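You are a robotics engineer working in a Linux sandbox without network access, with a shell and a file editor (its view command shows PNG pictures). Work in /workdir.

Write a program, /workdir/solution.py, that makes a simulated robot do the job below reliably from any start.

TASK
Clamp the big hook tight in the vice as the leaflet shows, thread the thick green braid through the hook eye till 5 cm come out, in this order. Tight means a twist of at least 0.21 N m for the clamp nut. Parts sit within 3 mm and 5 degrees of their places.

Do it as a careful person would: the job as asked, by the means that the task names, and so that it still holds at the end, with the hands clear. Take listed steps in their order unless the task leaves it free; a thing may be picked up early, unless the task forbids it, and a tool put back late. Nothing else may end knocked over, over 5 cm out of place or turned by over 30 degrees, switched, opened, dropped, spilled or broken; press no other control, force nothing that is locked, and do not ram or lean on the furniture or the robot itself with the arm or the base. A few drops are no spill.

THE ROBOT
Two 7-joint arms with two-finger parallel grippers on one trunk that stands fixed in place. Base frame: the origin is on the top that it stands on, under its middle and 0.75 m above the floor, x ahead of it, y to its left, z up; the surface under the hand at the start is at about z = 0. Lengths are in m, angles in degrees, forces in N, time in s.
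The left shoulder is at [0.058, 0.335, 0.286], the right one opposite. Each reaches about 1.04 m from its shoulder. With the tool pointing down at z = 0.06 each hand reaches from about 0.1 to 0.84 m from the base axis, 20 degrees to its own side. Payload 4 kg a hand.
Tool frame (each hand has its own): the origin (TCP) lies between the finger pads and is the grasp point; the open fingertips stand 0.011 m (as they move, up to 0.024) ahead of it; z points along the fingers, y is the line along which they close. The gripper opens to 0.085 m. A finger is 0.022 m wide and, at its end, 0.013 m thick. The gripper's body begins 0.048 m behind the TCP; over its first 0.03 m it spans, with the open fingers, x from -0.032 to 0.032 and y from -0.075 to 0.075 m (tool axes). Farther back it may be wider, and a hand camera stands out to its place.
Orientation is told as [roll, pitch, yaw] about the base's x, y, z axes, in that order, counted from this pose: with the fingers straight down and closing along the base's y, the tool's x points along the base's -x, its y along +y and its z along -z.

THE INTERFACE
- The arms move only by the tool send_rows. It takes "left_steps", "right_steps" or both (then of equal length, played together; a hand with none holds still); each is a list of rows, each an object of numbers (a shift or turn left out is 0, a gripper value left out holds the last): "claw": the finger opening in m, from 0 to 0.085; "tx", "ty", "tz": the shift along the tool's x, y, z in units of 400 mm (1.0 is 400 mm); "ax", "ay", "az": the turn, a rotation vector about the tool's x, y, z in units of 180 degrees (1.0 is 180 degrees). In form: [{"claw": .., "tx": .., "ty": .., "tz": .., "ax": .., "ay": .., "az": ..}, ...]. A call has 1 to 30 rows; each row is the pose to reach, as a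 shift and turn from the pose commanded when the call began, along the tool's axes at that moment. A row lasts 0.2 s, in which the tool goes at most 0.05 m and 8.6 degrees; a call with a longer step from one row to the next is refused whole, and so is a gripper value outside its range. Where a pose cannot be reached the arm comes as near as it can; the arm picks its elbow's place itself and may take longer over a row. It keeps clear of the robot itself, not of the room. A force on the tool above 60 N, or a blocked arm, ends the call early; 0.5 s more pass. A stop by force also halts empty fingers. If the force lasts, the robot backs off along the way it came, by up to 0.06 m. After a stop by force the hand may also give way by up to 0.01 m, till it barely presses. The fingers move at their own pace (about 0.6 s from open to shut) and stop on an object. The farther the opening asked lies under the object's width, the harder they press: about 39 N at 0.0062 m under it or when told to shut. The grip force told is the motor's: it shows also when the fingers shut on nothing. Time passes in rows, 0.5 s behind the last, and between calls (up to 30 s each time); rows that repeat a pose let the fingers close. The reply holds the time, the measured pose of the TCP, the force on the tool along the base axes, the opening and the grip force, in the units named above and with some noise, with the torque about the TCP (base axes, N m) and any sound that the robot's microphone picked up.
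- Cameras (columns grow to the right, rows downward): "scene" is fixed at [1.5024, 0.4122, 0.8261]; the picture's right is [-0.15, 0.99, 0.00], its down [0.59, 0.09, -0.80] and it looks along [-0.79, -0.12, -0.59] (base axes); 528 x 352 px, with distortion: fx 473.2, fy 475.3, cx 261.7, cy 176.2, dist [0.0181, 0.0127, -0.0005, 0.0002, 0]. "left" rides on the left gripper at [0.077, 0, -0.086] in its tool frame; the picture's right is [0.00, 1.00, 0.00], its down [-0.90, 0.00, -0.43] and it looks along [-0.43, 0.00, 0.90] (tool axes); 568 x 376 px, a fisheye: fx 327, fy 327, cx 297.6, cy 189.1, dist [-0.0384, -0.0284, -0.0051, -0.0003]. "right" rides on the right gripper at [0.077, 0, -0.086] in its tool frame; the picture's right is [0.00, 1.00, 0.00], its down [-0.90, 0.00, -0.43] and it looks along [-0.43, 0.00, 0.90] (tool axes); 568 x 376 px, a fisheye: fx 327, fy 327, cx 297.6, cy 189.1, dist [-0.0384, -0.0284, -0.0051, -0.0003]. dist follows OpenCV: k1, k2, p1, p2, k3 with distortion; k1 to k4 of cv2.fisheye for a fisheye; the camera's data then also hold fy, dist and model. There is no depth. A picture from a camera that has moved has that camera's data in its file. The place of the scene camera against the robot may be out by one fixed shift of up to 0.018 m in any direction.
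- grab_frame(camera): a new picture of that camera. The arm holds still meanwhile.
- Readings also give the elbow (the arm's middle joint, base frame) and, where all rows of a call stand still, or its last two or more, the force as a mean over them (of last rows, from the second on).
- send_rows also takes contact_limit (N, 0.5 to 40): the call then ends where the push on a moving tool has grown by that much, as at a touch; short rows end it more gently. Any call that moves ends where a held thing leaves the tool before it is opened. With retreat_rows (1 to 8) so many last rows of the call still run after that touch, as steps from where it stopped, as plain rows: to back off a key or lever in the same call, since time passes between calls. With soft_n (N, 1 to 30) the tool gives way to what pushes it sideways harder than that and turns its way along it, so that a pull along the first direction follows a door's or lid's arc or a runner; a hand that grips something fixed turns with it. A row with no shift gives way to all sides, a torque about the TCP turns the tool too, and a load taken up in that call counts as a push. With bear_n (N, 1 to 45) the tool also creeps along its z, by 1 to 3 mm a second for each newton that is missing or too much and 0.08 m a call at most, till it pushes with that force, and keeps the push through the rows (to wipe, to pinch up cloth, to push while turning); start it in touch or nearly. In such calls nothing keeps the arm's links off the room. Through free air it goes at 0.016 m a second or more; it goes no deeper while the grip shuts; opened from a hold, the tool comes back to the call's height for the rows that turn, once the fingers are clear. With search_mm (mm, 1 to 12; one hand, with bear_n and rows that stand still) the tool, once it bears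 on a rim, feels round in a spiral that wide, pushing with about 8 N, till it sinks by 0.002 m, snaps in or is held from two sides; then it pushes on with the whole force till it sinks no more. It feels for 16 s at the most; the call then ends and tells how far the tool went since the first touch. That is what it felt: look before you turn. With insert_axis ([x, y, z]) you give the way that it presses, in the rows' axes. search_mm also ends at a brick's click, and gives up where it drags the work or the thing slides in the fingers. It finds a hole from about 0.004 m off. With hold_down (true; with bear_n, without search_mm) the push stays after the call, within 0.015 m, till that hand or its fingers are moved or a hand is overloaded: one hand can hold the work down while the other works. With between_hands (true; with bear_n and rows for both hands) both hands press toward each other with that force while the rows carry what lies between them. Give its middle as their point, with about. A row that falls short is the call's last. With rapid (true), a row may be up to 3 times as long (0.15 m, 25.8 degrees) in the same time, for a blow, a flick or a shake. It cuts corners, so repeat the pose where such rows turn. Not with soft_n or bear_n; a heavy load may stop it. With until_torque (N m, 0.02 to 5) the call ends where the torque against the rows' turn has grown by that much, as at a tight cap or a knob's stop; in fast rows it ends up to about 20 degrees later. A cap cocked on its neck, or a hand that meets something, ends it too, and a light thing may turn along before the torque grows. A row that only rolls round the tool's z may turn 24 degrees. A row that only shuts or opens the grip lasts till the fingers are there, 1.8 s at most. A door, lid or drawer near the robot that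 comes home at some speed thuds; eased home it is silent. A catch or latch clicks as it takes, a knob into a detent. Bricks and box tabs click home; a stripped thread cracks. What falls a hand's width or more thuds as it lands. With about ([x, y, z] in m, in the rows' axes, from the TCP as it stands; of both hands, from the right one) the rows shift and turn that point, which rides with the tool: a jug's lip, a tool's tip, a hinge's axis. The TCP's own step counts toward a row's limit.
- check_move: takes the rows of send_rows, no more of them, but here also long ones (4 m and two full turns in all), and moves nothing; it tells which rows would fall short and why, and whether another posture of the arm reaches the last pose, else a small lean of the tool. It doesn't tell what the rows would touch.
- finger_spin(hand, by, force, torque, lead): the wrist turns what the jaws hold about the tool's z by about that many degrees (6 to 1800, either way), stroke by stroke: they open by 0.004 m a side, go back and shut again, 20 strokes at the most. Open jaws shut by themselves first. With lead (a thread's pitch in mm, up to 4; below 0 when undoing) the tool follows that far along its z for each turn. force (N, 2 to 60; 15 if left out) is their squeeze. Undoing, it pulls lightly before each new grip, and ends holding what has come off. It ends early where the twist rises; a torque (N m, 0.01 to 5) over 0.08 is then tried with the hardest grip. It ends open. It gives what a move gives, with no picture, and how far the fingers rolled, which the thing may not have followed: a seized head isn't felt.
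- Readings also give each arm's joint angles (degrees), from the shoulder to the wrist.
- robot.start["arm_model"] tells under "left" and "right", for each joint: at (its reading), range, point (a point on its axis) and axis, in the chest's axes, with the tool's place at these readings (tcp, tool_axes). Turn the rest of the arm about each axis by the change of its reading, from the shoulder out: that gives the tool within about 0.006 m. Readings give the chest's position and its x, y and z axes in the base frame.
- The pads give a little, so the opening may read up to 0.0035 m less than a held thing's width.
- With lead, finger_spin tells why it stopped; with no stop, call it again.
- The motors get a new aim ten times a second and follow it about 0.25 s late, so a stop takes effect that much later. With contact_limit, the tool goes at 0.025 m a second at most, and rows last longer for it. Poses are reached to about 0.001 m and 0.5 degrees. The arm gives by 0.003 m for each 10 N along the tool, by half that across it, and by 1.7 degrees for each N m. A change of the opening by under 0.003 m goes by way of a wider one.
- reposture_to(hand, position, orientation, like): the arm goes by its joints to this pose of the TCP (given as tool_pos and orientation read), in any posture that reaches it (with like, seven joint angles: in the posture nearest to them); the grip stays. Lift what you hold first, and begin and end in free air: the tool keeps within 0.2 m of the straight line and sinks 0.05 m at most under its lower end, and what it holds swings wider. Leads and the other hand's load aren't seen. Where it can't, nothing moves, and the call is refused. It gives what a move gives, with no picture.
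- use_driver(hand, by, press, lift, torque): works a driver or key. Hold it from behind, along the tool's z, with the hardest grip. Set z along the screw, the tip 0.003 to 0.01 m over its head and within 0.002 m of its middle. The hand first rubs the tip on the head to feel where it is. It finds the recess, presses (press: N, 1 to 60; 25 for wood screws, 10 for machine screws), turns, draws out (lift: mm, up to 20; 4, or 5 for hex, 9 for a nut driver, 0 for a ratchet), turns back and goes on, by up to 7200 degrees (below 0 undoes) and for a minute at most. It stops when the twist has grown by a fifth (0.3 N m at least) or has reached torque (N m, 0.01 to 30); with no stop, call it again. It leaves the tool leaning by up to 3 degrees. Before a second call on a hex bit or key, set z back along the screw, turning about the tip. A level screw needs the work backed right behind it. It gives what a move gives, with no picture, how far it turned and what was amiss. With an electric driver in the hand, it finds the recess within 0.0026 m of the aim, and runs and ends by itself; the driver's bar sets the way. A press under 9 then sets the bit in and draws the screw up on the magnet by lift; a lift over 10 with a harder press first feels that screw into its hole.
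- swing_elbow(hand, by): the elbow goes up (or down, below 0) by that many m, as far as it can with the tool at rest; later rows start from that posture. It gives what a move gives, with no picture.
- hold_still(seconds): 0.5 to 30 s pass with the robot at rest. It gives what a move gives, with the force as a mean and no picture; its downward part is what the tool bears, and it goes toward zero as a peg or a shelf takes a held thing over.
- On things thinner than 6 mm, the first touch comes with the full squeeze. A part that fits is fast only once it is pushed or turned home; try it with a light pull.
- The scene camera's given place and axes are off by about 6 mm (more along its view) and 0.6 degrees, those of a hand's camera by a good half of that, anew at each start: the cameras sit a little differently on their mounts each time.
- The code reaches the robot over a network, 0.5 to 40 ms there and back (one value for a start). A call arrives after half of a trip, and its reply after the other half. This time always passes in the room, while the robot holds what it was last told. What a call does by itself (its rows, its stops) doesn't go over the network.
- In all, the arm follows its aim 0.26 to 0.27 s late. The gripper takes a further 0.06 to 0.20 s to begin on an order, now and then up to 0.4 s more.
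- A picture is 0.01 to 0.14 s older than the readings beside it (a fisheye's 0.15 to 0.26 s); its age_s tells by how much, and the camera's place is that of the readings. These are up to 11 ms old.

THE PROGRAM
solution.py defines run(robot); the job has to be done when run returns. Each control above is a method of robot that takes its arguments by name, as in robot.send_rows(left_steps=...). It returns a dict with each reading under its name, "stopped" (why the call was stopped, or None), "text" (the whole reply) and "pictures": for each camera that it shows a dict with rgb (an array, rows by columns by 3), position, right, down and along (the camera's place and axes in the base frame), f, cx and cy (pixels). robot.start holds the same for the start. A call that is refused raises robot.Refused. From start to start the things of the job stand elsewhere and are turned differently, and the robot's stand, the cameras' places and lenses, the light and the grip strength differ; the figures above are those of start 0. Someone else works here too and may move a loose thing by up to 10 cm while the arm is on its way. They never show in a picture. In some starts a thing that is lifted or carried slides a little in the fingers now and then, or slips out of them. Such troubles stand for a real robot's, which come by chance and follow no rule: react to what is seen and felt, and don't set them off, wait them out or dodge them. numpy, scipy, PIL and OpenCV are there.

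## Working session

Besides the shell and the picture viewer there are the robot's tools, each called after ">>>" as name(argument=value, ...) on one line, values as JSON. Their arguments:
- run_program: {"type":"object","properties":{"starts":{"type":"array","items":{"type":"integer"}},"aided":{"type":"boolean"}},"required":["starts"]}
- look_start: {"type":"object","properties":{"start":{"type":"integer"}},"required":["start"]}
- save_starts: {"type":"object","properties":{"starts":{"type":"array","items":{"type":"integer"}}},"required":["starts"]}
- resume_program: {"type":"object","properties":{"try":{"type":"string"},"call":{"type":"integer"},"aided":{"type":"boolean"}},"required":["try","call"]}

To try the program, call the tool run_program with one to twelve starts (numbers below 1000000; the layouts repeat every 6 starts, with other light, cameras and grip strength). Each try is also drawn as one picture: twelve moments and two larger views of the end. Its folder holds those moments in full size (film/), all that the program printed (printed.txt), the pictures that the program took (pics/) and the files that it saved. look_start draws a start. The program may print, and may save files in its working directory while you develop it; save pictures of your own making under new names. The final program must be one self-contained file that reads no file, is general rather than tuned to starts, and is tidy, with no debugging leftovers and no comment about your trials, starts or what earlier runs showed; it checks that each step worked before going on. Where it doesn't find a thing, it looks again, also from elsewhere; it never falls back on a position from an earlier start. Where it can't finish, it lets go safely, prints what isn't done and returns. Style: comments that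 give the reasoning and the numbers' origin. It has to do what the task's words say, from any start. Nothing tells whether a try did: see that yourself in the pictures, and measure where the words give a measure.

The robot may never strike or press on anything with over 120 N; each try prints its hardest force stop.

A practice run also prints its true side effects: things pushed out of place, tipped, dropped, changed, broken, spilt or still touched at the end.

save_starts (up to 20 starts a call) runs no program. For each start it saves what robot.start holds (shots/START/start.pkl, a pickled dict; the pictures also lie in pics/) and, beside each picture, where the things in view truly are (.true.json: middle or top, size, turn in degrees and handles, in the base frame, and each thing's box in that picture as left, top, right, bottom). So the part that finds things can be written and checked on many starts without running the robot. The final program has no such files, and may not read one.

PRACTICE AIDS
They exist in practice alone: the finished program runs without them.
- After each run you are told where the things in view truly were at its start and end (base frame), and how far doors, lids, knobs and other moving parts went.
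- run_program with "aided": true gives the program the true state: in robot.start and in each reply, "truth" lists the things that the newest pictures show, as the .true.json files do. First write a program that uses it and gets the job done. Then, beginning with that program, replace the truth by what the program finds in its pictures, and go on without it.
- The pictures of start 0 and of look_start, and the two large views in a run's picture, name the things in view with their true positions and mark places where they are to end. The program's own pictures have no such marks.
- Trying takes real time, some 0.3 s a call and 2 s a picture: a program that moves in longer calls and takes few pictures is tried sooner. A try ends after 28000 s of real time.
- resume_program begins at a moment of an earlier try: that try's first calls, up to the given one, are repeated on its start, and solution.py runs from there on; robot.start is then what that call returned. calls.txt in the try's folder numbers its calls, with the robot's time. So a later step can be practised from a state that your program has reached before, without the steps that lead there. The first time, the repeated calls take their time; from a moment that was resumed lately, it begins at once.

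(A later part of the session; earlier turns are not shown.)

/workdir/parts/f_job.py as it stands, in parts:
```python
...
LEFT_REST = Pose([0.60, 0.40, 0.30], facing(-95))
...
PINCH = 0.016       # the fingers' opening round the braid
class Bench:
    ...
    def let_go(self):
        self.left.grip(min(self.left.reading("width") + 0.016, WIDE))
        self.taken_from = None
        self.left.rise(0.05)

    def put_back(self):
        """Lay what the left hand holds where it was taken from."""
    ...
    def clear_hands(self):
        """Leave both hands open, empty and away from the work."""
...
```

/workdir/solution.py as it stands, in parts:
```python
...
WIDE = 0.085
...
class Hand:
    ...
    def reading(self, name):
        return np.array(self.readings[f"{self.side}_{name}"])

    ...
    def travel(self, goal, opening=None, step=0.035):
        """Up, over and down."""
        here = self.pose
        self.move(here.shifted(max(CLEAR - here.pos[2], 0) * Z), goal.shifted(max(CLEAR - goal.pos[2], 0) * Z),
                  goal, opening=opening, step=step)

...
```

```bash
cd /workdir && ls && cat mk.sh && wc -l parts/*.py && cat parts/f_job.py
```

```text
dev
final.py
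mk.sh
parts
parts_014
parts_019
parts_027
parts_031
parts_044
parts_047
parts_048
parts_054
pics
runs
shots
solution.py
start0
v
#!/bin/bash
cd /workdir; cat parts/a_head.py parts/b_vision.py parts/c_find.py parts/d_braid.py parts/e_hand.py parts/f_job.py > final.py
cat final.py "$@" > solution.py; python -m pyflakes final.py 2>/dev/null; python -c "import ast;ast.parse(open('solution.py').read())"
   99 parts/a_head.py
  309 parts/b_vision.py
  193 parts/c_find.py
  135 parts/d_braid.py
  191 parts/e_hand.py
  677 parts/f_job.py
 1604 total
# ---------------------------------------------------------------- the work place

TRIES = 5
RIGHT_REST = Pose([0.40, -0.25, 0.33], facing(120))
LEFT_REST = Pose([0.60, 0.40, 0.30], facing(-95))
LEFT_READY = Pose([0.46, 0.58, 0.38], facing(180))
# The joints at RIGHT_REST and LEFT_READY with the elbow up.  An arm whose elbow stands out
# to the side runs out of travel in its first joint at the vice.
RIGHT_JOINTS, LEFT_JOINTS = (14, 10, 0, 90, 0, 80, 106), (-20, 25, 20, 70, -10, 85, -140)
# Places to look for the vice from, as x, y and heading, high over all that stands on the table.
HIGH_LOOKS = ((0.55, 0.42, 160), (0.60, 0.25, 70), (0.55, 0.10, 0), (0.55, 0.58, -90))
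# Places to look for loose things from, in the vice's frame: over the board, then round the vice.
LOW_LOOKS = ((0.26, 0.02, 180), (0.24, -0.01, 0), (0.12, -0.03, -45), (0.17, 0.06, 45),
             (0.02, -0.07, -90), (0.36, 0.08, -90))
# Heading, lean and distance of the pictures that calibrate a camera: all round the vice, as far
# as a wrist turns, and from two distances, without which a shift along the view would not show.
ROUND_THE_VICE = ((85, 20, 0.26), (40, 0, 0.21), (0, 25, 0.21), (-45, 0, 0.21),
                  (-90, -25, 0.21), (-90, 10, 0.21), (-140, -25, 0.26))
HOVER = 0.045       # from this far above its grasp a thing is in full view
LOW = 0.065         # at this TCP height a load passes 12 mm over the tallest thing on the board
PINCH = 0.016       # the fingers' opening round the braid


class Bench:
    """The two hands, the vice that they work at, and the ways of looking and taking there."""

    def __init__(self, robot):
        readings = dict(robot.start)
        self.left, self.right = Hand(robot, "left", readings), Hand(robot, "right", readings)
        self.vice = None
        self.leaflet = None         # points of it, in the base frame
        self.seated = []            # the parts that are on the vice
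        self.taken_from = None      # the left hand's pose when it took what it now holds

    @property
    def obstacles(self):
        """Points of what stands high enough to be in a hand's way."""
        head = np.vstack([grid(*HEAD)] + [part.seat(part.body) for part in self.seated])
        return np.vstack([self.vice(head), self.leaflet])

    def locate_vice(self):
        """Blue things on the floor do not fit two pictures, 6 cm apart, at one place."""
        for x, y, heading in HIGH_LOOKS:
            first, second = map(find_vice, self.left.look_twice(Pose([x, y, 0.33], facing(heading)), -0.06))
            if first and second and np.linalg.norm(first.pos - second.pos) < 0.015:
                return second
        raise Trouble("the vice is not to be seen")

    def follow_vice(self, views):
        """The vice stands loose, so each look at it counts; tells whether it is still about its place."""
        vice, share, _ = fit_shape(views, base_shape, self.vice, (8, 8, 0), (0, 0, 5))
        moved = self.vice.inverse() @ vice
        # Such a fit errs by up to 1 mm and 0.3 degrees, and finds two thirds of the outline.
        if share > 0.45 and (np.linalg.norm(moved.pos) > 1.3 * MM or abs(moved.yaw) > 0.8):
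            self.vice = vice
        return share > 0.45

    def get_bearings(self):
        """Find the vice, and on it how each camera sits."""
        for hand, place, joints in ((self.right, RIGHT_REST, RIGHT_JOINTS), (self.left, LEFT_READY, LEFT_JOINTS)):
            hand.rise(max(0.38 - hand.pose.pos[2], 0))      # going by its joints, it may sink by 5 cm
            hand.take_posture(place, joints)
        self.vice = self.locate_vice()
        # Both hands come and go on the vice's open side, away from the leaflet behind it.
        self.left.move(self.vice @ Pose([0.16, -0.02, 0.32], facing(65)))
        self.vice = self.calibrate(self.left)
        self.left.move(LEFT_REST)
        self.right.move(self.vice @ Pose([-0.08, -0.13, 0.28], facing(75)))
        self.calibrate(self.right)
        self.right.move(self.vice @ Pose([-0.12, -0.24, 0.28], facing(-90)), RIGHT_REST)
        # The leaflet's foot is 7 cm behind the stud, and it leans away by 35 degrees.
        self.leaflet = self.vice(grid([-0.3, 0, 0], [0.07, 0, 0.3], 0.01) @ turn(X, -35).T + 0.07 * Y)

    def calibrate(self, hand):
        """Correct the hand's camera mount; returns the vice's frame as that camera sees it."""
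        views = []
        for shift, round_trip in ((0, ROUND_THE_VICE), (15, ROUND_THE_VICE[::-1])):
            for heading, lean, distance in round_trip:
                rot = self.vice.rot @ facing(heading + shift, lean)
                hand.move(hand.looking_at(self.vice(0.08 * Z), rot, distance))
                views.append(hand.look())
            mount, agreeing = find_mount(views, hand.mount)
            for view in views:
                view.camera = view.tool @ mount
            vice, _, _ = fit_shape(views, base_shape, self.vice, (14, 14, 0), (0, 0, 5))
            vice, share, depth = fit_shape(views, base_shape, vice, (3, 3, 0), (0, 0, 2), depth=4)
            if agreeing > 200 and share > 0.5:
                hand.mount = mount.shifted(depth * mount.rot[:, 2])
                return vice
        raise Trouble(f"the {hand.side} camera's pictures of the vice do not agree")

    def survey(self):
        """Pairs of pictures of the table, 6 cm apart, from one place after the other."""
        for x, y, heading in LOW_LOOKS:
            yield self.left.look_twice(self.vice @ Pose([x, y, 0.21], facing(heading)), -0.06, WIDE)

    def look_round(self, point, distance):
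        """Pictures of a place at the vice from three sides; asked again, from three others."""
        for shift in (0, 20):
            views = []
            for heading, lean in ((0, 0), (-45, -20), (-90, -25)):
                rot = self.vice.rot @ facing(heading + shift, lean)
                self.left.travel(self.left.looking_at(point, rot, distance), opening=WIDE)
                views.append(self.left.look())
            yield views

    def way_in(self, tips, headings, opening, reach, obstacles):
        """The left hand's pose with the fingers' lowest edge at `tips`, or None if there is none.

        The hand leans only as far as the arm's length or the vice demand, on the whole way down.
        """
        for lean in sorted(range(33, -34, -3), key=abs):
            for heading in headings:
                rot = facing(heading, lean)
                tool = holding(reach * Z, tips + 11 * MM * abs(rot[2, 0]) * Z, rot)
                way = [tool.shifted(up * Z) for up in np.linspace(0, CLEAR - tool.pos[2], 6)]
                if self.left.reaches(way[-1]) and all(hand_gap(p, opening, obstacles) > 3 * MM for p in way):
                    return tool
        return None

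    def hover(self, grasp, opening):
        """Two pictures from over a grasp, the first from the side away from the vice if that is in reach."""
        side = np.copysign(0.03, grasp.rot[:, 1] @ (grasp.pos - self.vice.pos))
        if not self.left.reaches(grasp.shifted((CLEAR - grasp.pos[2]) * Z) @ Pose(side * Y)):
            side = -side
        # At least half open, the fingers do not hide what they are to take.
        return self.left.look_twice(grasp.shifted(HOVER * Z), side, max(opening, 0.05))

    def lower_onto(self, grasp, opening, spare):
        """Feel down to a grasp; tells whether the left hand came within `spare` of it."""
        hand, ready = self.left, grasp.shifted(0.025 * Z)
        if not hand.move(ready, opening=opening, step=0.005, touch=5):
            hand.settle(ready)
            hand.move(grasp, step=0.005, touch=5)
        return hand.pose.pos[2] < grasp.pos[2] + spare

    def carry(self, goal):
        """Bring a load to its place over the vice, keeping it low and over free ground on the way.

        The vice's axis runs over the board's free middle, well away from the table's edge.
        The vice and the hook in it need 13 cm of room.
        """
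        here, goal = (self.vice.inverse() @ pose for pose in (self.left.pose, goal))
        run, lane = here.pos[0] - goal.pos[0], Pose([goal.pos[0], goal.pos[1] + 0.01, LOW], goal.rot)
        if run > 0.16:
            way = [Pose([*here.pos[:2], LOW], here.rot), Pose(lane.pos + max(run - 0.05, 0.16) * X, here.rot),
                   lane.shifted(0.16 * X), goal.shifted(0.13 * X)]
        else:
            way = [Pose([*here.pos[:2], goal.pos[2]], here.rot)]
        self.left.move(*(self.vice @ pose for pose in way + [goal]), step=0.025)

    def shift(self, goal):
        """Take a load to a place over the board, going high only where the vice is in the way."""
        hand, obstacles = self.left, self.obstacles
        up = hand.pose.shifted(max(goal.pos[2] - hand.pose.pos[2], 0) * Z)
        if all(hand_gap(pose, hand.reading("width"), obstacles) > 0.015 for pose in hand.plan([up, goal], 0.02)):
            hand.move(up, goal, step=0.02)
        else:
            hand.travel(goal, step=0.025)

    def let_go(self):
        self.left.grip(min(self.left.reading("width") + 0.016, WIDE))
        self.taken_from = None
        self.left.rise(0.05)

    def put_back(self):
        """Lay what the left hand holds where it was taken from."""
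        try:
            self.left.travel(self.taken_from.shifted(0.025 * Z), step=0.025)
            self.left.move(self.taken_from, step=0.005, touch=4)
        except Slipped:
            pass
        self.let_go()

    def open_right(self):
        """Let the right hand go, and back it 3 cm away from the vice."""
        if self.right.reading("width") < PINCH / 2:
            self.right.grip(PINCH)
            self.right.move(self.right.pose.shifted(self.vice.rot @ [-0.005, -0.03, 0.005]), step=0.02)

    def rest_right(self):
        """Take the right hand out by the vice's open side."""
        self.open_right()
        if np.linalg.norm(self.right.pose.pos - RIGHT_REST.pos) > 0.02:
            self.right.move(self.right.pose.shifted(self.vice.rot @ [-0.04, -0.07, 0.08]), RIGHT_REST)

    def clear_hands(self):
        """Leave both hands open, empty and away from the work."""
        try:
            if self.vice:
                self.rest_right()
            if self.taken_from:
                self.put_back()
            self.left.travel(LEFT_REST, opening=WIDE)
        except Slipped:         # braid that clung to a pad has come off
            self.clear_hands()


# ---------------------------------------------------------------- clamping the hook

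TORQUE = 0.3        # N m; 0.21 are asked, and the reading's noise is 0.02
PITCH = 1.25        # mm, of the M8 stud


class Clamping:
    """Hook, disc and nut onto the vice, in the leaflet's order."""

    def __init__(self, bench):
        self.bench, self.hand = bench, bench.left
        self.home = None        # the hook's pose on its two rests, which stand at x = -5 and 45 mm

    def search(self, part):
        """Where a part lies.  Its print on the leaflet does not fit both pictures at one place."""
        def borne(place):
            """As low as the table, board and rests, or fallen onto the vice's head."""
            on_head = np.linalg.norm(place - self.bench.vice(PLATE_TOP * Z)) < 0.05 and place[2] > PLATE_TOP - 0.008
            return on_head or -0.006 < place[2] < 0.035

        best, best_share = None, 0.35
        for views in self.bench.survey():
            for guess in part.guesses(views[1]):
                pose, share = part.fit_lying(views, guess)
                if share > best_share and borne(pose.pos):
                    best, best_share = pose, share
            if best_share > 0.5:
                break
        if not best:
            raise Trouble(f"the {part.name} is not to be found")
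        self.home = self.home or best
        return best

    def grasp(self, part, pose, attempt):
        """The hand's pose for taking a part.  The fingers come down over a rest or the stud only if they must."""
        rests = self.home([[x, y, -5 * MM] for x in (-5 * MM, 45 * MM) for y in np.linspace(-0.029, 0.029, 9)])
        stud = self.bench.vice(circle(4 * MM, STUD_TOP, 8)[0])
        for obstacles in (np.vstack([self.bench.obstacles, rests, stud]), self.bench.obstacles):
            for tips, headings in part.grasps(pose, self.hand.shoulder, attempt):
                tool = self.bench.way_in(tips, headings, part.opening, part.reach, obstacles)
                if tool:
                    return tool
        raise Trouble(f"the hand cannot get at the {part.name}")

    def pick(self, part, pose, attempt):
        """Take a part; returns its pose in the tool's frame, or None if it was not got."""
        hand = self.hand
        # It may have been moved meanwhile, so only the close pictures count.
        pose, share = part.fit_lying(self.bench.hover(self.grasp(part, pose, attempt), part.opening), pose)
        if share < 0.45:
            return None
        # The ground may stop the fingers up to 6 mm early; the part's top would stop them at 10 mm.
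        if self.bench.lower_onto(self.grasp(part, pose, attempt), part.opening, spare=7 * MM):
            hand.grip(0)
            if hand.holds(part):
                self.bench.taken_from = hand.pose
                return part.in_fingers(hand.pose.inverse() @ pose)
            hand.grip(part.opening)
        hand.rise(HOVER)
        return None

    def set_down(self, part, held):
        """Lay the held part where it can be taken properly: the hook on its rests, the others on the board's middle."""
        middle = Pose([*self.home([0.095, 0.055, 0])[:2], BOARD_TOP], turn(Z, self.home.yaw - 90))
        goal = (self.home if part is HOOK else middle) @ held.inverse()
        self.bench.shift(goal.shifted(0.03 * Z))
        self.hand.move(goal, step=0.005, touch=4)
        self.bench.let_go()

    def put(self, part, held):
        """Lower the held part onto its seat; tells whether it got there."""
        hand, bench = self.hand, self.bench
        above = Pose((STUD_TOP + 0.014) * Z, part.seat.rot)
        bench.carry(bench.vice @ above @ held.inverse())
        for _ in range(3):
            view = hand.look()
            if not hand.holds(part):
                raise Slipped()
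            if not bench.follow_vice([view]):
                bench.vice = bench.locate_vice()
                hand.travel(bench.vice @ above @ held.inverse(), step=0.025)
< truncated lines 309-404 >
... vice's frame; the braid goes through toward -y.  The left
# hand leans back, against the stub's droop, and tips away from the nut.  The right one comes from
# the side with its camera below, and stands up near the table; it tips toward its shoulder, for reach.
FEEDING = turn(Y, 10) @ facing(-90, 20)
DRAWING = turn(Z, -10) @ turn(Y, -20) @ facing(-90, -60)
LAYING = turn(Z, -10) @ turn(Y, -10) @ facing(-90, -32)
OUTLET = np.array([11 * MM, 0, 14.5 * MM])      # where the braid leaves the left fingers
INLET = np.array([-6 * MM, 0, TIP])             # where it enters the right ones
GRIP_AT = 34 * MM       # this far from the tip, the fingers fit between the braid's two rests
DEPTH = 8 * MM          # of the braid between the pads; the rests leave 13 mm under it
DRAWN = 0.08            # with so much out, the tip reaches the vice's base and cannot run back
ENOUGH = 0.06           # 5 cm are asked; the pictures may show 5 mm too much


def raised(end):
    """Whether an end lies nearer to the height of the rests than to that of the board."""
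    return bool(along(end, np.linspace(0, GRIP_AT))[:, 2].mean() > (BOARD_TOP + REST_TOP) / 2 + MM)


class Threading:
    """The left hand pushes a short stub of braid through the eye, the right one pulls it on."""

    def __init__(self, bench):
        self.bench, self.left, self.right = bench, bench.left, bench.right
        self.eye = self.out = self.steel = None
        self.rests = None       # a frame on the braid's rests: z along the fingers, x toward the tip
        self.tried = []         # the tips of the ends that the hand has gone for

    def find_eye(self):
        guess = self.bench.vice @ HOOK.seat @ Pose(EYE)
        for views in self.bench.look_round(guess.pos, 0.175):
            pose, share, _ = fit_shape(views, about(EYE, eye_shape), guess, (4, 4, 3), (0, 3, 3))
            if share > 0.4:
                self.eye, self.out = Pose(pose.pos, guess.rot), -guess.rot[:, 1]
                self.steel = self.eye(HOOK.body - EYE)
                return
        raise Trouble("the hook's eye is not in its place")

    def grip_at(self, end):
        """How far from its tip an end is taken.  One that has to go onto the rests first needs no stub."""
        return GRIP_AT if not self.rests or (raised(end) and length(end) > GRIP_AT + 0.015) else 0.014

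    def grasp(self, end):
        """The left hand's pose for taking an end, the camera over the tip, or None."""
        if length(end) < self.grip_at(end) + 0.005:
            return None
        before, place, behind = along(end, self.grip_at(end) + np.array([-0.01, 0, 0.01]))
        return self.bench.way_in(place - DEPTH * Z, [bearing(before - behind)], 0.012, TIP, self.bench.obstacles)

    def search(self):
        """An end of the braid that can be taken: a raised one first, else the one tried least."""
        def rank(end):
            tries = sum(np.linalg.norm(end[0] - tip) < 0.02 for tip in self.tried)
            return tries - 3 * (raised(end) and self.grip_at(end) == GRIP_AT), -length(end)

        def on_free_ground(tip, view):
            """On the board or as low as the table, and short of the stamp and tub, 0.3 m off the vice's axis."""
            top = 0.035 if on_wood(view, tip + circle(0.012, 0)[0]).mean() > 0.5 else 0.016
            return -0.012 < tip[2] < top and self.bench.vice.inverse()(tip)[1] < 0.22

        ends = []
        for views in self.bench.survey():
            ends += [end for end in ends_in_space(*views) if on_free_ground(end[0], views[1]) and self.grasp(end)]
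            # Untouched, the braid has a raised end, though glare may hide it from one side.
            if ends and min(map(rank, ends))[0] < (1 if self.tried else 0):
                break
        if not ends:
            raise Trouble("no end of the braid can be got at")
        return min(ends, key=rank)

    def pick(self, seen):
        """Take an end with the left hand.

        Returns where in the tool's frame the braid's point at GRIP_AT then is, or None.
        """
        first, second = self.bench.hover(self.grasp(seen), 0.012)
        # From afar a glint on the braid can pass for its tip, so the true tip may lie farther on.
        onward = unit(seen[0] - along(seen, 0.02))
        end = max((end for end in ends_in_space(second, first) if np.linalg.norm(end - seen[0], axis=1).min() < 0.02
                   and (end[0] - seen[0]) @ onward > -0.02 and self.grasp(end)), key=length, default=None)
        self.tried.append(seen[0])
        if end is None or not self.bench.lower_onto(self.grasp(end), 0.012, spare=DEPTH + 5 * MM):
            self.left.rise(HOVER)
            return None
        grip_at = self.grip_at(end)
        place = along(end, grip_at)
        if not self.rests and raised(end):
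            self.rests = Pose([*place[:2], REST_TOP + MM], self.grasp(end).rot)
        level = min(self.left.pose.inverse()(place)[2], TIP - MM)
        # The fingertips' very edge holds only under the full squeeze.
        if level > TIP - DEPTH / 2 or not self.left.nip():
            self.left.grip(0)
        self.bench.taken_from = self.left.pose
        return np.array([grip_at - GRIP_AT, 0, level])

    def lay_on_rests(self, held):
        """Drag the end onto its rests from behind, so that the braid trails straight, and let go."""
        hand, goal = self.left, self.rests @ Pose(-held)
        behind, over = (goal @ Pose(-back * X - 0.018 * Z) for back in (0.09, 0))
        self.bench.shift(behind)
        hand.move(over, step=0.015)
        hand.move(goal, step=0.005, touch=4)
        self.bench.let_go()

    def measure_stub(self):
        """The braid that stands out of the left fingers, tip first, in the tool's frame, or None.

        The left camera sees it from above and the right one from the side.
        """
        vice = self.bench.vice
        show = holding(OUTLET, vice([0.19, 0.02, 0.15]), vice.rot @ turn(Z, 45) @ FEEDING)
        self.left.travel(show, step=0.025)
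        for rot in (facing(55, 65), facing(50, 52)):
            watch = self.right.looking_at(show(OUTLET + 0.012 * X), vice.rot @ rot, 0.14, upward=20)
            away = (watch @ Pose(-0.1 * Z)).shifted(0.05 * Z)
            self.right.move(away, watch, opening=PINCH)
            top, side = self.left.look(), self.right.look()
            self.right.move(away)
            for end in ends_in_space(top, side):
                stub = top.tool.inverse()(end)
                # It begins between the pads, at whatever depth they hold it.
                if stub[0, 0] > OUTLET[0] + 6 * MM and np.all(np.abs(stub[-1] - OUTLET) < [0.007, 0.004, 0.014]):
                    return stub
        return None

    def way_through(self, stub):
        """The left hand's poses that bring one point of the stub after the other to the eye's middle.

        There are none for a stub that is too short, too long or too crooked.
        """
        ahead = unit(stub[0] - along(stub, 14 * MM))
        rot = self.eye.rot @ FEEDING
        # The eye takes a stub that is 20 degrees askew; the hand turns for what is more.
        askew = bearing(self.eye.rot.T @ rot @ ahead) + 90
        rot = turn(Z, np.clip(askew, -20, 20) - askew) @ rot
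        poses = [holding(point, self.eye.pos, rot) for point in along(stub, np.arange(0, length(stub), MM))]
        poses = [pose for pose in poses if hand_gap(pose, 0, self.steel) > 3.5 * MM]
        # The right fingers need 12 mm of it; a 10 mm eye of 3 mm wire is shut to it beyond 50 degrees.
        if not 12 < len(poses) < 40 or angle_between(rot @ ahead, self.out) > 50:
            return []
        return [holding(stub[0] + 8 * MM * ahead, self.eye.pos, rot)] + poses[::-3][::-1]

    def feed(self, stub, way):
        """Push the stub through the eye; tells whether it passed."""
        hand = self.left
        hand.move(way[0].shifted(0.04 * Z - 0.015 * self.out), step=0.025)
        hand.move(way[0], step=0.015)
        hand.settle(way[0])
        hand.move(*way[1:], touch=3)
        # A stub that has met the ring, or slid in the fingers, misses its place by 3 mm, or 9 pixels.
        view = hand.look()
        tip = view.project(way[-1](stub[0]))
        return any(np.linalg.norm(line[0] - tip) < 9 for line in braid_ends(view))

    def pinch(self, end):
        """Take as much of the end with the right fingers as they can get.

        Returns how far from the tip they hold it, or None if they have missed it.
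        """
        hand, rot, options = self.right, self.eye.rot @ DRAWING, []
        depths = np.arange(0, min(length(end), 0.045), MM)
        points = along(end, depths)
        for depth, point in zip(depths, points):
            for inset in (0, 4 * MM, 8 * MM):
                tool = holding(INLET - inset * Z, point, rot)
                local = tool.inverse()(points)
                between = (np.abs(local[:, 0]) < 10 * MM) & (local[:, 2] < TIP - MM)
                # Lower than 3 cm under the eye, the camera would meet the table.
                if between.any() and (point - self.eye.pos) @ self.out > 0 and point[2] > self.eye.pos[2] - 0.03:
                    tool = tool @ Pose(local[between, 1].mean() * Y)
                    if hand_gap(tool, PINCH, self.steel) > 3.5 * MM:
                        options.append((between.sum(), depth, inset, tool))
        if not options:
            return None
        _, depth, _, tool = max(options)
        ready = tool.shifted(0.03 * self.out)
        hand.move(ready.shifted(0.08 * self.out + 0.1 * Z), ready.shifted(0.04 * self.out + 0.02 * Z), ready,
                  opening=PINCH)
        hand.settle(ready)
        hand.move(tool, step=0.005, touch=3)
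        if hand.nip():
            return depth
        self.bench.rest_right()
        return None

    def hand_over(self):
        """Get the braid from the left hand through the eye into the right one.

        Returns how far from the tip that holds it, or None if the left hand still has it.
        """
        for _ in range(3):
            stub = self.measure_stub()
            way = [] if stub is None else self.way_through(stub)
            if not way:
                return None
            depth = self.pinch(self.left.pose(stub)) if self.feed(stub, way) else None
            if depth is not None:
                self.left.grip(PINCH)
                self.bench.taken_from = None
                self.left.move(self.left.pose @ Pose(-0.04 * Z), step=0.02)
                return depth
            self.left.move(self.left.pose.shifted(-0.03 * self.out), step=0.01)
        return None

    def draw(self, depth):
        """Pull the braid out, and bring the end down before letting go, so that it does not swing back."""
        span = DRAWN - depth
        level, down = (span * turn(X, degrees) @ -Y for degrees in (18, 53))
        if not self.right.move(holding(INLET, self.eye(level), self.eye.rot @ DRAWING), step=0.005, touch=8):
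            self.right.move(holding(INLET, self.eye(0.96 * down), self.eye.rot @ LAYING), step=0.01)

    def end_is_free(self):
        """Whether the end hangs from the eye to the vice's base, midway between the wide open fingers."""
        self.right.grip(WIDE)
        view = self.right.look()
        on_base = self.eye(grid([-0.014, -0.04, -0.062], [0.01, -0.025, -0.058], MM))
        return bool(view.sample(braid_strength(view), view.project(on_base)).any())

    def release(self):
        """Let go of the drawn end.

        Pinched at a pad's corner it may cling there, and the right hand would pull it all out.
        The left one then holds the braid back, where it hangs down behind the eye.
        """
        self.bench.open_right()
        if self.end_is_free():
            return
        hand, hold = self.left, holding(OUTLET, self.eye([4 * MM, 6 * MM, -8 * MM]), self.eye.rot @ FEEDING)
        ready = hold @ Pose(-0.04 * Z)
        hand.travel(ready, opening=1.5 * PINCH)
        hand.settle(ready)
        hand.move(hold, step=0.005, touch=3)
        hand.grip(0)        # a light nip would let it run through
        self.right.move(self.right.pose.shifted(0.03 * self.out), step=0.003)
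        self.bench.rest_right()
        hand.grip(1.5 * PINCH)
        hand.move(ready, step=0.02)

    def end_through_eye(self):
        """The braid that hangs out of the eye, farthest point first, or None."""
        for views in self.bench.look_round(self.eye(-0.025 * Z), 0.2):
            line = line_through(views, self.eye)
            if len(line) > 3:
                return self.eye(line[::-1])
        return None

    def bring_end(self):
        """Get an end through the eye into the right hand; returns how far from the tip that holds it."""
        held = self.pick(self.search())
        if held is None:
            return None
        # Taken from flat ground the braid creeps out of the fingertips, so it goes by way of its rests.
        ready = held[0] == 0 and held[2] <= TIP - DEPTH / 2
        from_tip = self.hand_over() if ready or not self.rests else None
        if from_tip is None:
            self.bench.rest_right()
            if self.rests:
                self.lay_on_rests(held)
            else:
                self.bench.put_back()
        return from_tip

    def thread(self):
        self.find_eye()
        end, unseen = None, False       # what hangs out of the eye, and whether that may have changed
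        for _ in range(3 * TRIES):
            try:
                if unseen:
                    self.bench.let_go()
                    self.bench.rest_right()
                    end, unseen = self.end_through_eye(), False
                if end is not None and np.linalg.norm(end[0] - self.eye.pos) > ENOUGH:
                    return
                from_tip = self.bring_end() if end is None else self.pinch(end)
                if from_tip is not None:
                    self.draw(from_tip)
                    self.release()
                unseen = from_tip is not None or end is not None
            except Slipped:
                print("The braid slipped out of the fingers.")
                unseen = True
        raise Trouble("the braid does not stay in the eye")


def run(robot):
    bench = Bench(robot)
    clamping = Clamping(bench)
    steps = [("finding the vice", bench.get_bearings),
             ("laying the hook in the vice", lambda: clamping.mount(HOOK)),
             ("putting the disc on", lambda: clamping.mount(DISC)),
             ("tightening the nut", clamping.tighten),
             ("threading the braid", Threading(bench).thread)]
    try:
        while steps:
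            steps[0][1]()
            del steps[0]
        print("The hook is clamped tight and the braid hangs through its eye.")
    except Trouble as trouble:
        print(f"Not done: {', '.join(name for name, _ in steps)} ({trouble}).")
    try:
        bench.clear_hands()
    except Trouble as trouble:
        print(f"The hands are not clear ({trouble}).")
```

```bash
cd /workdir && sed -n 305,408p parts/f_job.py
```

```text
            pose, share = part.fit_seated(views, self.bench.vice @ part.seat)
            if share > 0.4:
                return pose
        return None

    def mount(self, part):
        """Bring a part to its seat, however often it has to be taken up; returns its pose there."""
        pose, attempt = None, 0
        for _ in range(2 * TRIES):
            try:
                held = self.pick(part, pose or self.search(part), attempt)
                pose, attempt = None, 1 if held else attempt + 1
                if not held:
                    continue
                awkward = (self.hand.pose @ held).slant > ASLANT or abs(held(part.grip)[0]) > 0.012
                if awkward or not self.put(part, held):
                    self.set_down(part, held)
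                    continue
            except Slipped:
                print(f"The {part.name} slipped out of the fingers.")
            self.bench.let_go()
            pose = self.inspect(part)
            if pose:
                off = (self.bench.vice @ part.seat).inverse() @ pose
                # The task allows 3 mm and 5 degrees.
                if np.linalg.norm(off.pos) < 2.7 * MM and max(abs(off.yaw), off.slant) < 4:
                    self.bench.seated.append(part)
                    return pose
            elif part is DISC and not self.inspect(HOOK):       # in falling, it has knocked the loose hook off
                self.bench.seated.remove(HOOK)
                self.mount(HOOK)
        raise Trouble(f"the {part.name} is not in its place")

    def resists(self):
        """Turn the nut on in small steps with the hardest grip; tells whether it bears the full twist."""
        self.hand.grip(0)
        for _ in range(20):
            self.hand.rows([{"az": 1.5 / 180}])
            if self.hand.holds(NUT) and self.hand.reading("wrist_torque")[2] > TORQUE:
                return True
        return False

    def tighten(self):
        """Put the nut on and spin it down; it is tight when it lies on the disc and resists."""
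        hand, nut = self.hand, self.mount(NUT)
        for _ in range(3):
            vice = self.bench.vice
            # The fingertips stay 5 mm above the nut's foot, and so above the disc.
            grasp = holding(NUT.reach * Z, vice((nut.pos[2] + 5 * MM) * Z), vice.rot @ facing(-45))
            hand.travel(grasp.shifted(0.025 * Z), opening=NUT.opening)
            if not self.bench.lower_onto(grasp, NUT.opening, spare=3 * MM):
                raise Trouble("the fingers do not get round the nut")
            hand.settle(grasp)
            # The nut has 8 mm, or 6.4 turns, to go, and each stroke loses a little.
            for _ in range(4):
                if hand.call("finger_spin", hand=hand.side, by=1080, force=15, torque=TORQUE, lead=PITCH):
                    break
            hand.move(Pose(hand.pose.pos, grasp.rot))       # back to where the wrist has room
            firm = self.resists()
            self.bench.let_go()
            nut = self.inspect(NUT)
            if not nut:
                raise Trouble("the nut is no longer on the stud")
            if firm and nut.pos[2] < DISC.seat.pos[2] + DISC.height + 2 * MM:
                return
        raise Trouble("the nut does not come tight")


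# ---------------------------------------------------------------- threading the braid

# The hands' axes at the eye, in the vice's frame; the braid goes through toward -y.  The left
# hand leans back, against the stub's droop, and tips away from the nut.  The right one comes from
# the side with its camera below, and stands up near the table; it tips toward its shoulder, for reach.
FEEDING = turn(Y, 10) @ facing(-90, 20)
DRAWING = turn(Z, -10) @ turn(Y, -20) @ facing(-90, -60)
LAYING = turn(Z, -10) @ turn(Y, -10) @ facing(-90, -32)
OUTLET = np.array([11 * MM, 0, 14.5 * MM])      # where the braid leaves the left fingers
INLET = np.array([-6 * MM, 0, TIP])             # where it enters the right ones
GRIP_AT = 34 * MM       # this far from the tip, the fingers fit between the braid's two rests
DEPTH = 8 * MM          # of the braid between the pads; the rests leave 13 mm under it
DRAWN = 0.08            # with so much out, the tip reaches the vice's base and cannot run back
ENOUGH = 0.06           # 5 cm are asked; the pictures may show 5 mm too much


def raised(end):
    """Whether an end lies nearer to the height of the rests than to that of the board."""
    return bool(along(end, np.linspace(0, GRIP_AT))[:, 2].mean() > (BOARD_TOP + REST_TOP) / 2 + MM)


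class Threading:
    """The left hand pushes a short stub of braid through the eye, the right one pulls it on."""

    def __init__(self, bench):
        self.bench, self.left, self.right = bench, bench.left, bench.right
        self.eye = self.out = self.steel = None
        self.rests = None       # a frame on the braid's rests: z along the fingers, x toward the tip
        self.tried = []         # the tips of the ends that the hand has gone for

    def find_eye(self):
        guess = self.bench.vice @ HOOK.seat @ Pose(EYE)
        for views in self.bench.look_round(guess.pos, 0.175):
            pose, share, _ = fit_shape(views, about(EYE, eye_shape), guess, (4, 4, 3), (0, 3, 3))
            if share > 0.4:
                self.eye, self.out = Pose(pose.pos, guess.rot), -guess.rot[:, 1]
```

```bash
cd /workdir && cat parts/a_head.py parts/e_hand.py; ls runs | tail -20; cat dev/end.py dev/end2.py
```

```text
"""Clamp the big hook in the tying vice, then thread the green braid through its eye.

The left hand lays the hook round the vice's boss, puts disc and nut on the stud, spins the
nut tight and pushes the braid's tip through the eye; the right hand pulls the braid on.
Every place comes from the hand cameras.  Lengths are in m, angles in degrees.
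"""
import cv2
import numpy as np
from scipy.optimize import least_squares
from scipy.signal import savgol_filter
from scipy.sparse.csgraph import dijkstra
from scipy.spatial import KDTree
from scipy.spatial.transform import Rotation

X, Y, Z = np.eye(3)
MM = 0.001


class Trouble(Exception):
    """A step that cannot be finished."""


class Slipped(Trouble):
    """The held thing has left the fingers."""


# ---------------------------------------------------------------- geometry

def unit(vector):
    return vector / np.maximum(np.linalg.norm(vector, axis=-1, keepdims=True), 1e-12)


def turn(axis, degrees):
    return Rotation.from_rotvec(unit(np.asarray(axis, float)) * np.radians(degrees)).as_matrix()


def bearing(vector):
    return float(np.degrees(np.arctan2(vector[1], vector[0])))


def angle_between(a, b):
    return float(np.degrees(np.arccos(np.clip(unit(a) @ unit(b), -1, 1))))


def grid(low, high, step=5 * MM):
    """Points that fill a box."""
    lines = [np.linspace(a, b, int((b - a) / step) + 2) for a, b in zip(low, high)]
    return np.stack(np.meshgrid(*lines), axis=-1).reshape(-1, 3)


class Pose:
    """A frame: its origin and its axes (the columns of rot)."""

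    def __init__(self, pos, rot=None):
        self.pos = np.array(pos, float)
        self.rot = np.eye(3) if rot is None else np.array(rot, float)

    def __call__(self, points):
        """Points of this frame, told in the outer frame."""
        return np.asarray(points) @ self.rot.T + self.pos

    def __matmul__(self, other):
        return Pose(self(other.pos), self.rot @ other.rot)

    def inverse(self):
        return Pose(-self.rot.T @ self.pos, self.rot.T)

    def shifted(self, by):
        return Pose(self.pos + by, self.rot)

    def nudged(self, step):
        """Shifted by step[:3] and turned by the rotation vector step[3:6], in its own axes."""
        return self @ Pose(step[:3], Rotation.from_rotvec(step[3:6]).as_matrix())

    @property
    def yaw(self):
        return bearing(self.rot[:, 0])

    @property
    def slant(self):
        return angle_between(self.rot[:, 2], Z)


def holding(point, at, rot):
    """The pose with axes rot whose own point `point` lies at the place `at`."""
    return Pose(at - rot @ point, rot)


FINGERS_DOWN = np.diag([-1.0, 1.0, -1.0])       # the tool's axes at orientation [0, 0, 0]


def facing(heading, lean=0.0):
    """Tool axes, fingers down, with the camera on the side `heading` of the hand.

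    A positive lean swings the fingertips toward the camera's side.
    """
    return turn(Z, heading - 180) @ turn(Y, lean) @ FINGERS_DOWN


# ---------------------------------------------------------------- the hands

WIDE = 0.085
CLEAR = 0.17        # at this TCP height fingers and load pass 30 mm over the nut on the vice


def straight(start, goal, step, extra_turns):
    """Poses a row apart from start to goal, with so many more full turns about the tool's z."""
    change = start.rot.T @ goal.rot
    swing_axis, swing = np.cross(Z, change[:, 2]), angle_between(Z, change[:, 2])
    roll = bearing((turn(swing_axis, -swing) @ change)[:, 0]) + 360 * extra_turns
    count = int(max(np.linalg.norm(goal.pos - start.pos) / step, np.hypot(swing, roll) / 8)) + 1
    return [Pose(start.pos + part * (goal.pos - start.pos),
                 start.rot @ turn(swing_axis, part * swing) @ turn(Z, part * roll))
            for part in np.arange(1, count + 1) / count]


def hand_gap(tool, opening, points):
    """The least distance from these points to boxes round the gripper."""
    half = opening / 2 / MM
    boxes = np.array([[[-11, -13 - half, -18], [11, 13 + half, 24]],        # fingers
                      [[-16, -31 - half, -35], [16, 31 + half, -18]],       # their links
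                      [[-32, -78, -320], [32, 78, -35]],                    # body
                      [[-57, -48, -174], [100, 48, -85]]]) * MM             # camera
    local = tool.inverse()(points)[:, None]
    return np.linalg.norm(local - np.clip(local, boxes[:, 0], boxes[:, 1]), axis=2).min()


class Hand:
    """One arm with its gripper and its camera."""

    def __init__(self, robot, side, readings):
        """readings is shared by both hands and always holds the newest reply."""
        self.robot, self.side, self.readings = robot, side, readings
        self.model = robot.start["arm_model"][side]
        self.chest = Pose(readings["chest position"], np.transpose(readings["chest axes"]))
        self.shoulder = self.chest(self.model["point"][1])
        picture = robot.start["pictures"][side]
        self.mount, self.gains = self.pose.inverse() @ told_camera(picture), grey_balance(picture["rgb"])

    def reading(self, name):
        return np.array(self.readings[f"{self.side}_{name}"])

    @property
    def pose(self):
        rot = Rotation.from_euler("xyz", self.reading("orientation"), degrees=True).as_matrix()
        return Pose(self.reading("tool_pos"), rot @ FINGERS_DOWN)

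    def call(self, control, **arguments):
        """Use one of the robot's controls; returns why it stopped early, if it did."""
        try:
            self.readings.update(getattr(self.robot, control)(**arguments))
        except self.robot.Refused as refusal:
            raise Trouble(refusal) from refusal
        stopped = self.readings["stopped"]
        if stopped and "left the tool" in stopped:
            raise Slipped(stopped)
        return stopped

    def rows(self, rows, **options):
        return self.call("send_rows", **{self.side + "_steps": rows}, **options)

    def grip(self, opening):
        try:
            self.rows([{"claw": float(opening)}])
        except Slipped:         # a brief touch can count as a hold and its loss; the readings tell what is held
            pass

    def nip(self):
        """Close lightly on the braid; tells whether it is between the fingers.

        Fully shut, they crush and kink it.  1.7 mm is the least opening that does not count as
        shut, and they land up to 1 mm off it; so they try until they feel the 2 mm braid or pass it.
        """
        for _ in range(30):
            self.grip(6.5 * MM)
            self.grip(1.7 * MM)
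            self.call("hold_still", seconds=0.6)
            if self.reading("grasp_force") > 1.2:       # empty fingers read up to 0.4 N
                return True
            if self.reading("width") < 0.9 * MM:
                break
        return False

    def holds(self, part):
        # The pads give, so the opening may read up to 3.5 mm short.
        return -3.5 * MM < self.reading("width") - part.width < 2.5 * MM and self.reading("grasp_force") > 5

    def look(self):
        self.call("hold_still", seconds=0.6)        # the arm and the picture each lag by 0.26 s
        picture = self.robot.grab_frame(camera=self.side)["pictures"][self.side]
        return View(picture, self.pose, self.mount, self.gains)

    def look_twice(self, goal, aside, opening=None):
        """A picture from so far beside the goal, and one from the goal."""
        self.travel(goal @ Pose(aside * Y), opening=opening)
        first = self.look()
        self.move(goal)
        return first, self.look()

    def looking_at(self, point, rot, distance, upward=0.0):
        """The tool's pose that shows a point so many degrees above the picture's middle."""
        return holding(self.mount(turn(X, upward) @ Z * distance), point, rot)

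    def reaches(self, tool):
        """The wrist lies 0.31 m behind the TCP and gets 0.735 m from the shoulder."""
        return np.linalg.norm(tool(-0.31 * Z) - self.shoulder) < 0.725

    def joints_after(self, joints, path):
        """Where the joints stand after a path, by the arm's model."""
        for goal in path:
            for _ in range(3):
                link, axes, points = self.chest, [], []
                for axis, point, angle in zip(self.model["axis"], self.model["point"], joints - self.model["at"]):
                    axes.append(link.rot @ axis)
                    points.append(link(point))
                    link = link @ holding(np.array(point), np.array(point), turn(axis, angle))
                tool = link @ Pose(self.model["tcp"], np.transpose(self.model["tool_axes"]))
                miss = np.r_[goal.pos - tool.pos, Rotation.from_matrix(goal.rot @ tool.rot.T).as_rotvec()]
                slopes = np.hstack([np.cross(axes, tool.pos - np.array(points)), axes]).T
                joints = joints + np.degrees(slopes.T @ np.linalg.solve(slopes @ slopes.T + 1e-4 * np.eye(6), miss))
        return joints

    def plan(self, goals, step):
        """Straight legs through the goals, each rolling the way that the wrist has room for."""
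        path, joints = [self.pose], self.reading("joint angles")
        for goal in goals:
            options = []
            for extra_turns in (0, -1, 1):
                leg = straight(path[-1], goal, step, extra_turns)
                after = self.joints_after(joints, leg)
                options.append((abs(after[6]), extra_turns, leg, after))
                if abs(after[6]) < 168:             # the last joint ends at 175
                    break
            _, _, leg, joints = min(options)
            path += leg
        return path

    def move(self, *goals, opening=None, step=0.035, touch=None):
        """Go through the goals.  With touch (N), stop at a contact and tell whether there was one."""
        path = self.plan(goals, step)
        # Rows count from the call's first pose; 20 of them turn by less than half a turn.
        for first in range(0, len(path) - 1, 20):
            rows = []
            for pose in path[first + 1:first + 21]:
                change = path[first].inverse() @ pose
                numbers = np.r_[change.pos / 0.4, Rotation.from_matrix(change.rot).as_rotvec() / np.pi]
                rows.append(dict(zip(("tx", "ty", "tz", "ax", "ay", "az"), numbers.tolist())))
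                if opening is not None:
                    rows[-1]["claw"] = float(opening)
            stopped = self.rows(rows, **({"contact_limit": touch} if touch else {}))
            if stopped and touch:
                return True
            if stopped:
                raise Trouble(stopped)
            # At the end of its reach the arm falls short without a stop; 25 mm are the least room planned.
            if np.linalg.norm(self.pose.pos - pose.pos) > 0.025:
                raise Trouble(f"the {self.side} hand falls short")
        return False

    def take_posture(self, goal, joints):
        """Go to the goal by the joints, and end in the posture nearest to these angles."""
        angles = Rotation.from_matrix(goal.rot @ FINGERS_DOWN).as_euler("xyz", degrees=True)
        try:
            self.call("reposture_to", hand=self.side, position=goal.pos.tolist(), orientation=angles.tolist(),
                      like=list(joints))
        except Trouble:         # refused, so the posture that the arm has must serve
            self.move(goal)

    def travel(self, goal, opening=None, step=0.035):
        """Up, over and down."""
        here = self.pose
        self.move(here.shifted(max(CLEAR - here.pos[2], 0) * Z), goal.shifted(max(CLEAR - goal.pos[2], 0) * Z),
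                  goal, opening=opening, step=step)

    def settle(self, goal):
        """Take out what is left of a move's error.

        The joints' play would overshoot a full step, and now and then adds 2 mm to a small one.
        """
        for allowed in (0.4, 0.4, 0.6, 0.9, 1.3, 2, 3, 4):
            here = self.pose
            if np.linalg.norm(goal.pos - here.pos) < allowed * MM:
                return
            self.move(Pose(here.pos + 0.7 * (goal.pos - here.pos), goal.rot))
        raise Trouble(f"the {self.side} hand does not get to its place")

    def rise(self, by, opening=None):
        self.move(self.pose.shifted(by * Z), opening=opening, step=0.02)


061_start134
061_start135
062_start130
063_start130
064_start128
064_start129
064_start130
064_start131
064_start133
064_start134
065_start128
065_start129
065_start131
065_start133
065_start134
065_start135
066_start128
067_start128
068_start128
069_start128
exec(open('/workdir/dev/off.py').read())
import json
run=sys.argv[1]; ims=[]
for d in sorted(glob.glob(f'/workdir/runs/{run}_start*')):
    fs=sorted(glob.glob(d+'/pics/*_left.json'),key=lambda f:int(os.path.basename(f).split('_')[0]))[-3:]
    vs=[]
    for f in fs:
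        p=json.load(open(f)); p['rgb']=cv2.imread(f[:-4]+'png')[:,:,::-1]
        v=View(p,told_camera(p),Pose([0,0,0]),GAINS(os.path.basename(d),'left')); v.name=os.path.basename(d)[9:]; vs.append(v)
    eye=Pose([0.538,0.192,0.078],turn(Z,45))
    # the scale: rings at 5 cm from the eye, in the plane that the braid hangs in
    a=np.radians(np.arange(0,100,6)); arc=eye(0.05*np.c_[0*a,-np.cos(a),-np.sin(a)])
    v=vs[0]; box=eye(np.array([[0,0.03,0.02],[0,-0.09,0.02],[0,-0.09,-0.08],[0,0.03,-0.08]]))
    ims.append(marks(v,np.vstack([arc,box]),pad=12,size=400))
sheet(ims,4)
exec(open('/workdir/dev/off.py').read())
import json
run=sys.argv[1]; ims=[]
for d in sorted(glob.glob(f'/workdir/runs/{run}_start*')):
    f=sorted(glob.glob(d+'/pics/*_left.json'),key=lambda f:int(os.path.basename(f).split('_')[0]))[-1]
    p=json.load(open(f)); p['rgb']=cv2.imread(f[:-4]+'png')[:,:,::-1]
    v=View(p,told_camera(p),Pose([0,0,0]),GAINS(os.path.basename(d),'left')); v.name=os.path.basename(d)[9:]
    c=v.project(np.array([0.538,0.192,0.078])).astype(int)
    im=v.rgb[max(c[1]-36,0):c[1]+44,c[0]-50:c[0]+40,::-1].astype(np.float32); im=np.clip(im*230/np.percentile(im,99.5),0,255).astype(np.uint8)
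    im=cv2.resize(im,None,fx=3,fy=3,interpolation=cv2.INTER_CUBIC); cv2.putText(im,v.name,(2,12),0,0.45,(0,255,255),1); ims.append(im)
sheet(ims,6)
```

```bash
cd /workdir && python - <<'E'
p='parts/f_job.py'
s=open(p).read()
old='''            if self.taken_from:
                self.put_back()
            self.left.travel(LEFT_REST, opening=WIDE)
        except Slipped:         # braid that clung to a pad has come off
            self.clear_hands()
'''
new='''            if self.taken_from:
                self.put_back()
            elif self.left.reading("width") < PINCH / 2:
                self.let_go()
            self.left.travel(LEFT_REST, opening=WIDE)
        except Slipped:         # a load lost on the way is no reason to leave the hands at the work
            self.clear_hands()
'''
assert old in s
open(p,'w').write(s.replace(old,new))
E
./mk.sh && cp -r parts parts_070 && md5sum solution.py && awk 'length>120' solution.py | wc -l && grep -n -i -E "trial|start [0-9]|earlier run|debug|TODO" solution.py; sed -n 296,306p parts/f_job.py
```

```text
5ce82695df2cd251747978fa51b4c9e7  solution.py
0
369:    the depth correction.  Many trial poses are scored first, so that clutter cannot capture
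                # A chamfer pushes the part the way it has to go: follow, by the arm's give and more.
                aside = 0.6 * MM * unit((hand.reading("contact_force") - free) * [1, 1, 0])
                goal = goal.shifted(aside)
                hand.move(hand.pose.shifted(aside + 2 * MM * Z))
            hand.move(high, step=0.01)
        return False

    def inspect(self, part):
        """The part's pose on the vice, or None if it is not there."""
        for views in self.bench.look_round(self.bench.vice([0.02, -0.01, 0.085]), 0.2):
            self.bench.follow_vice(views)
```

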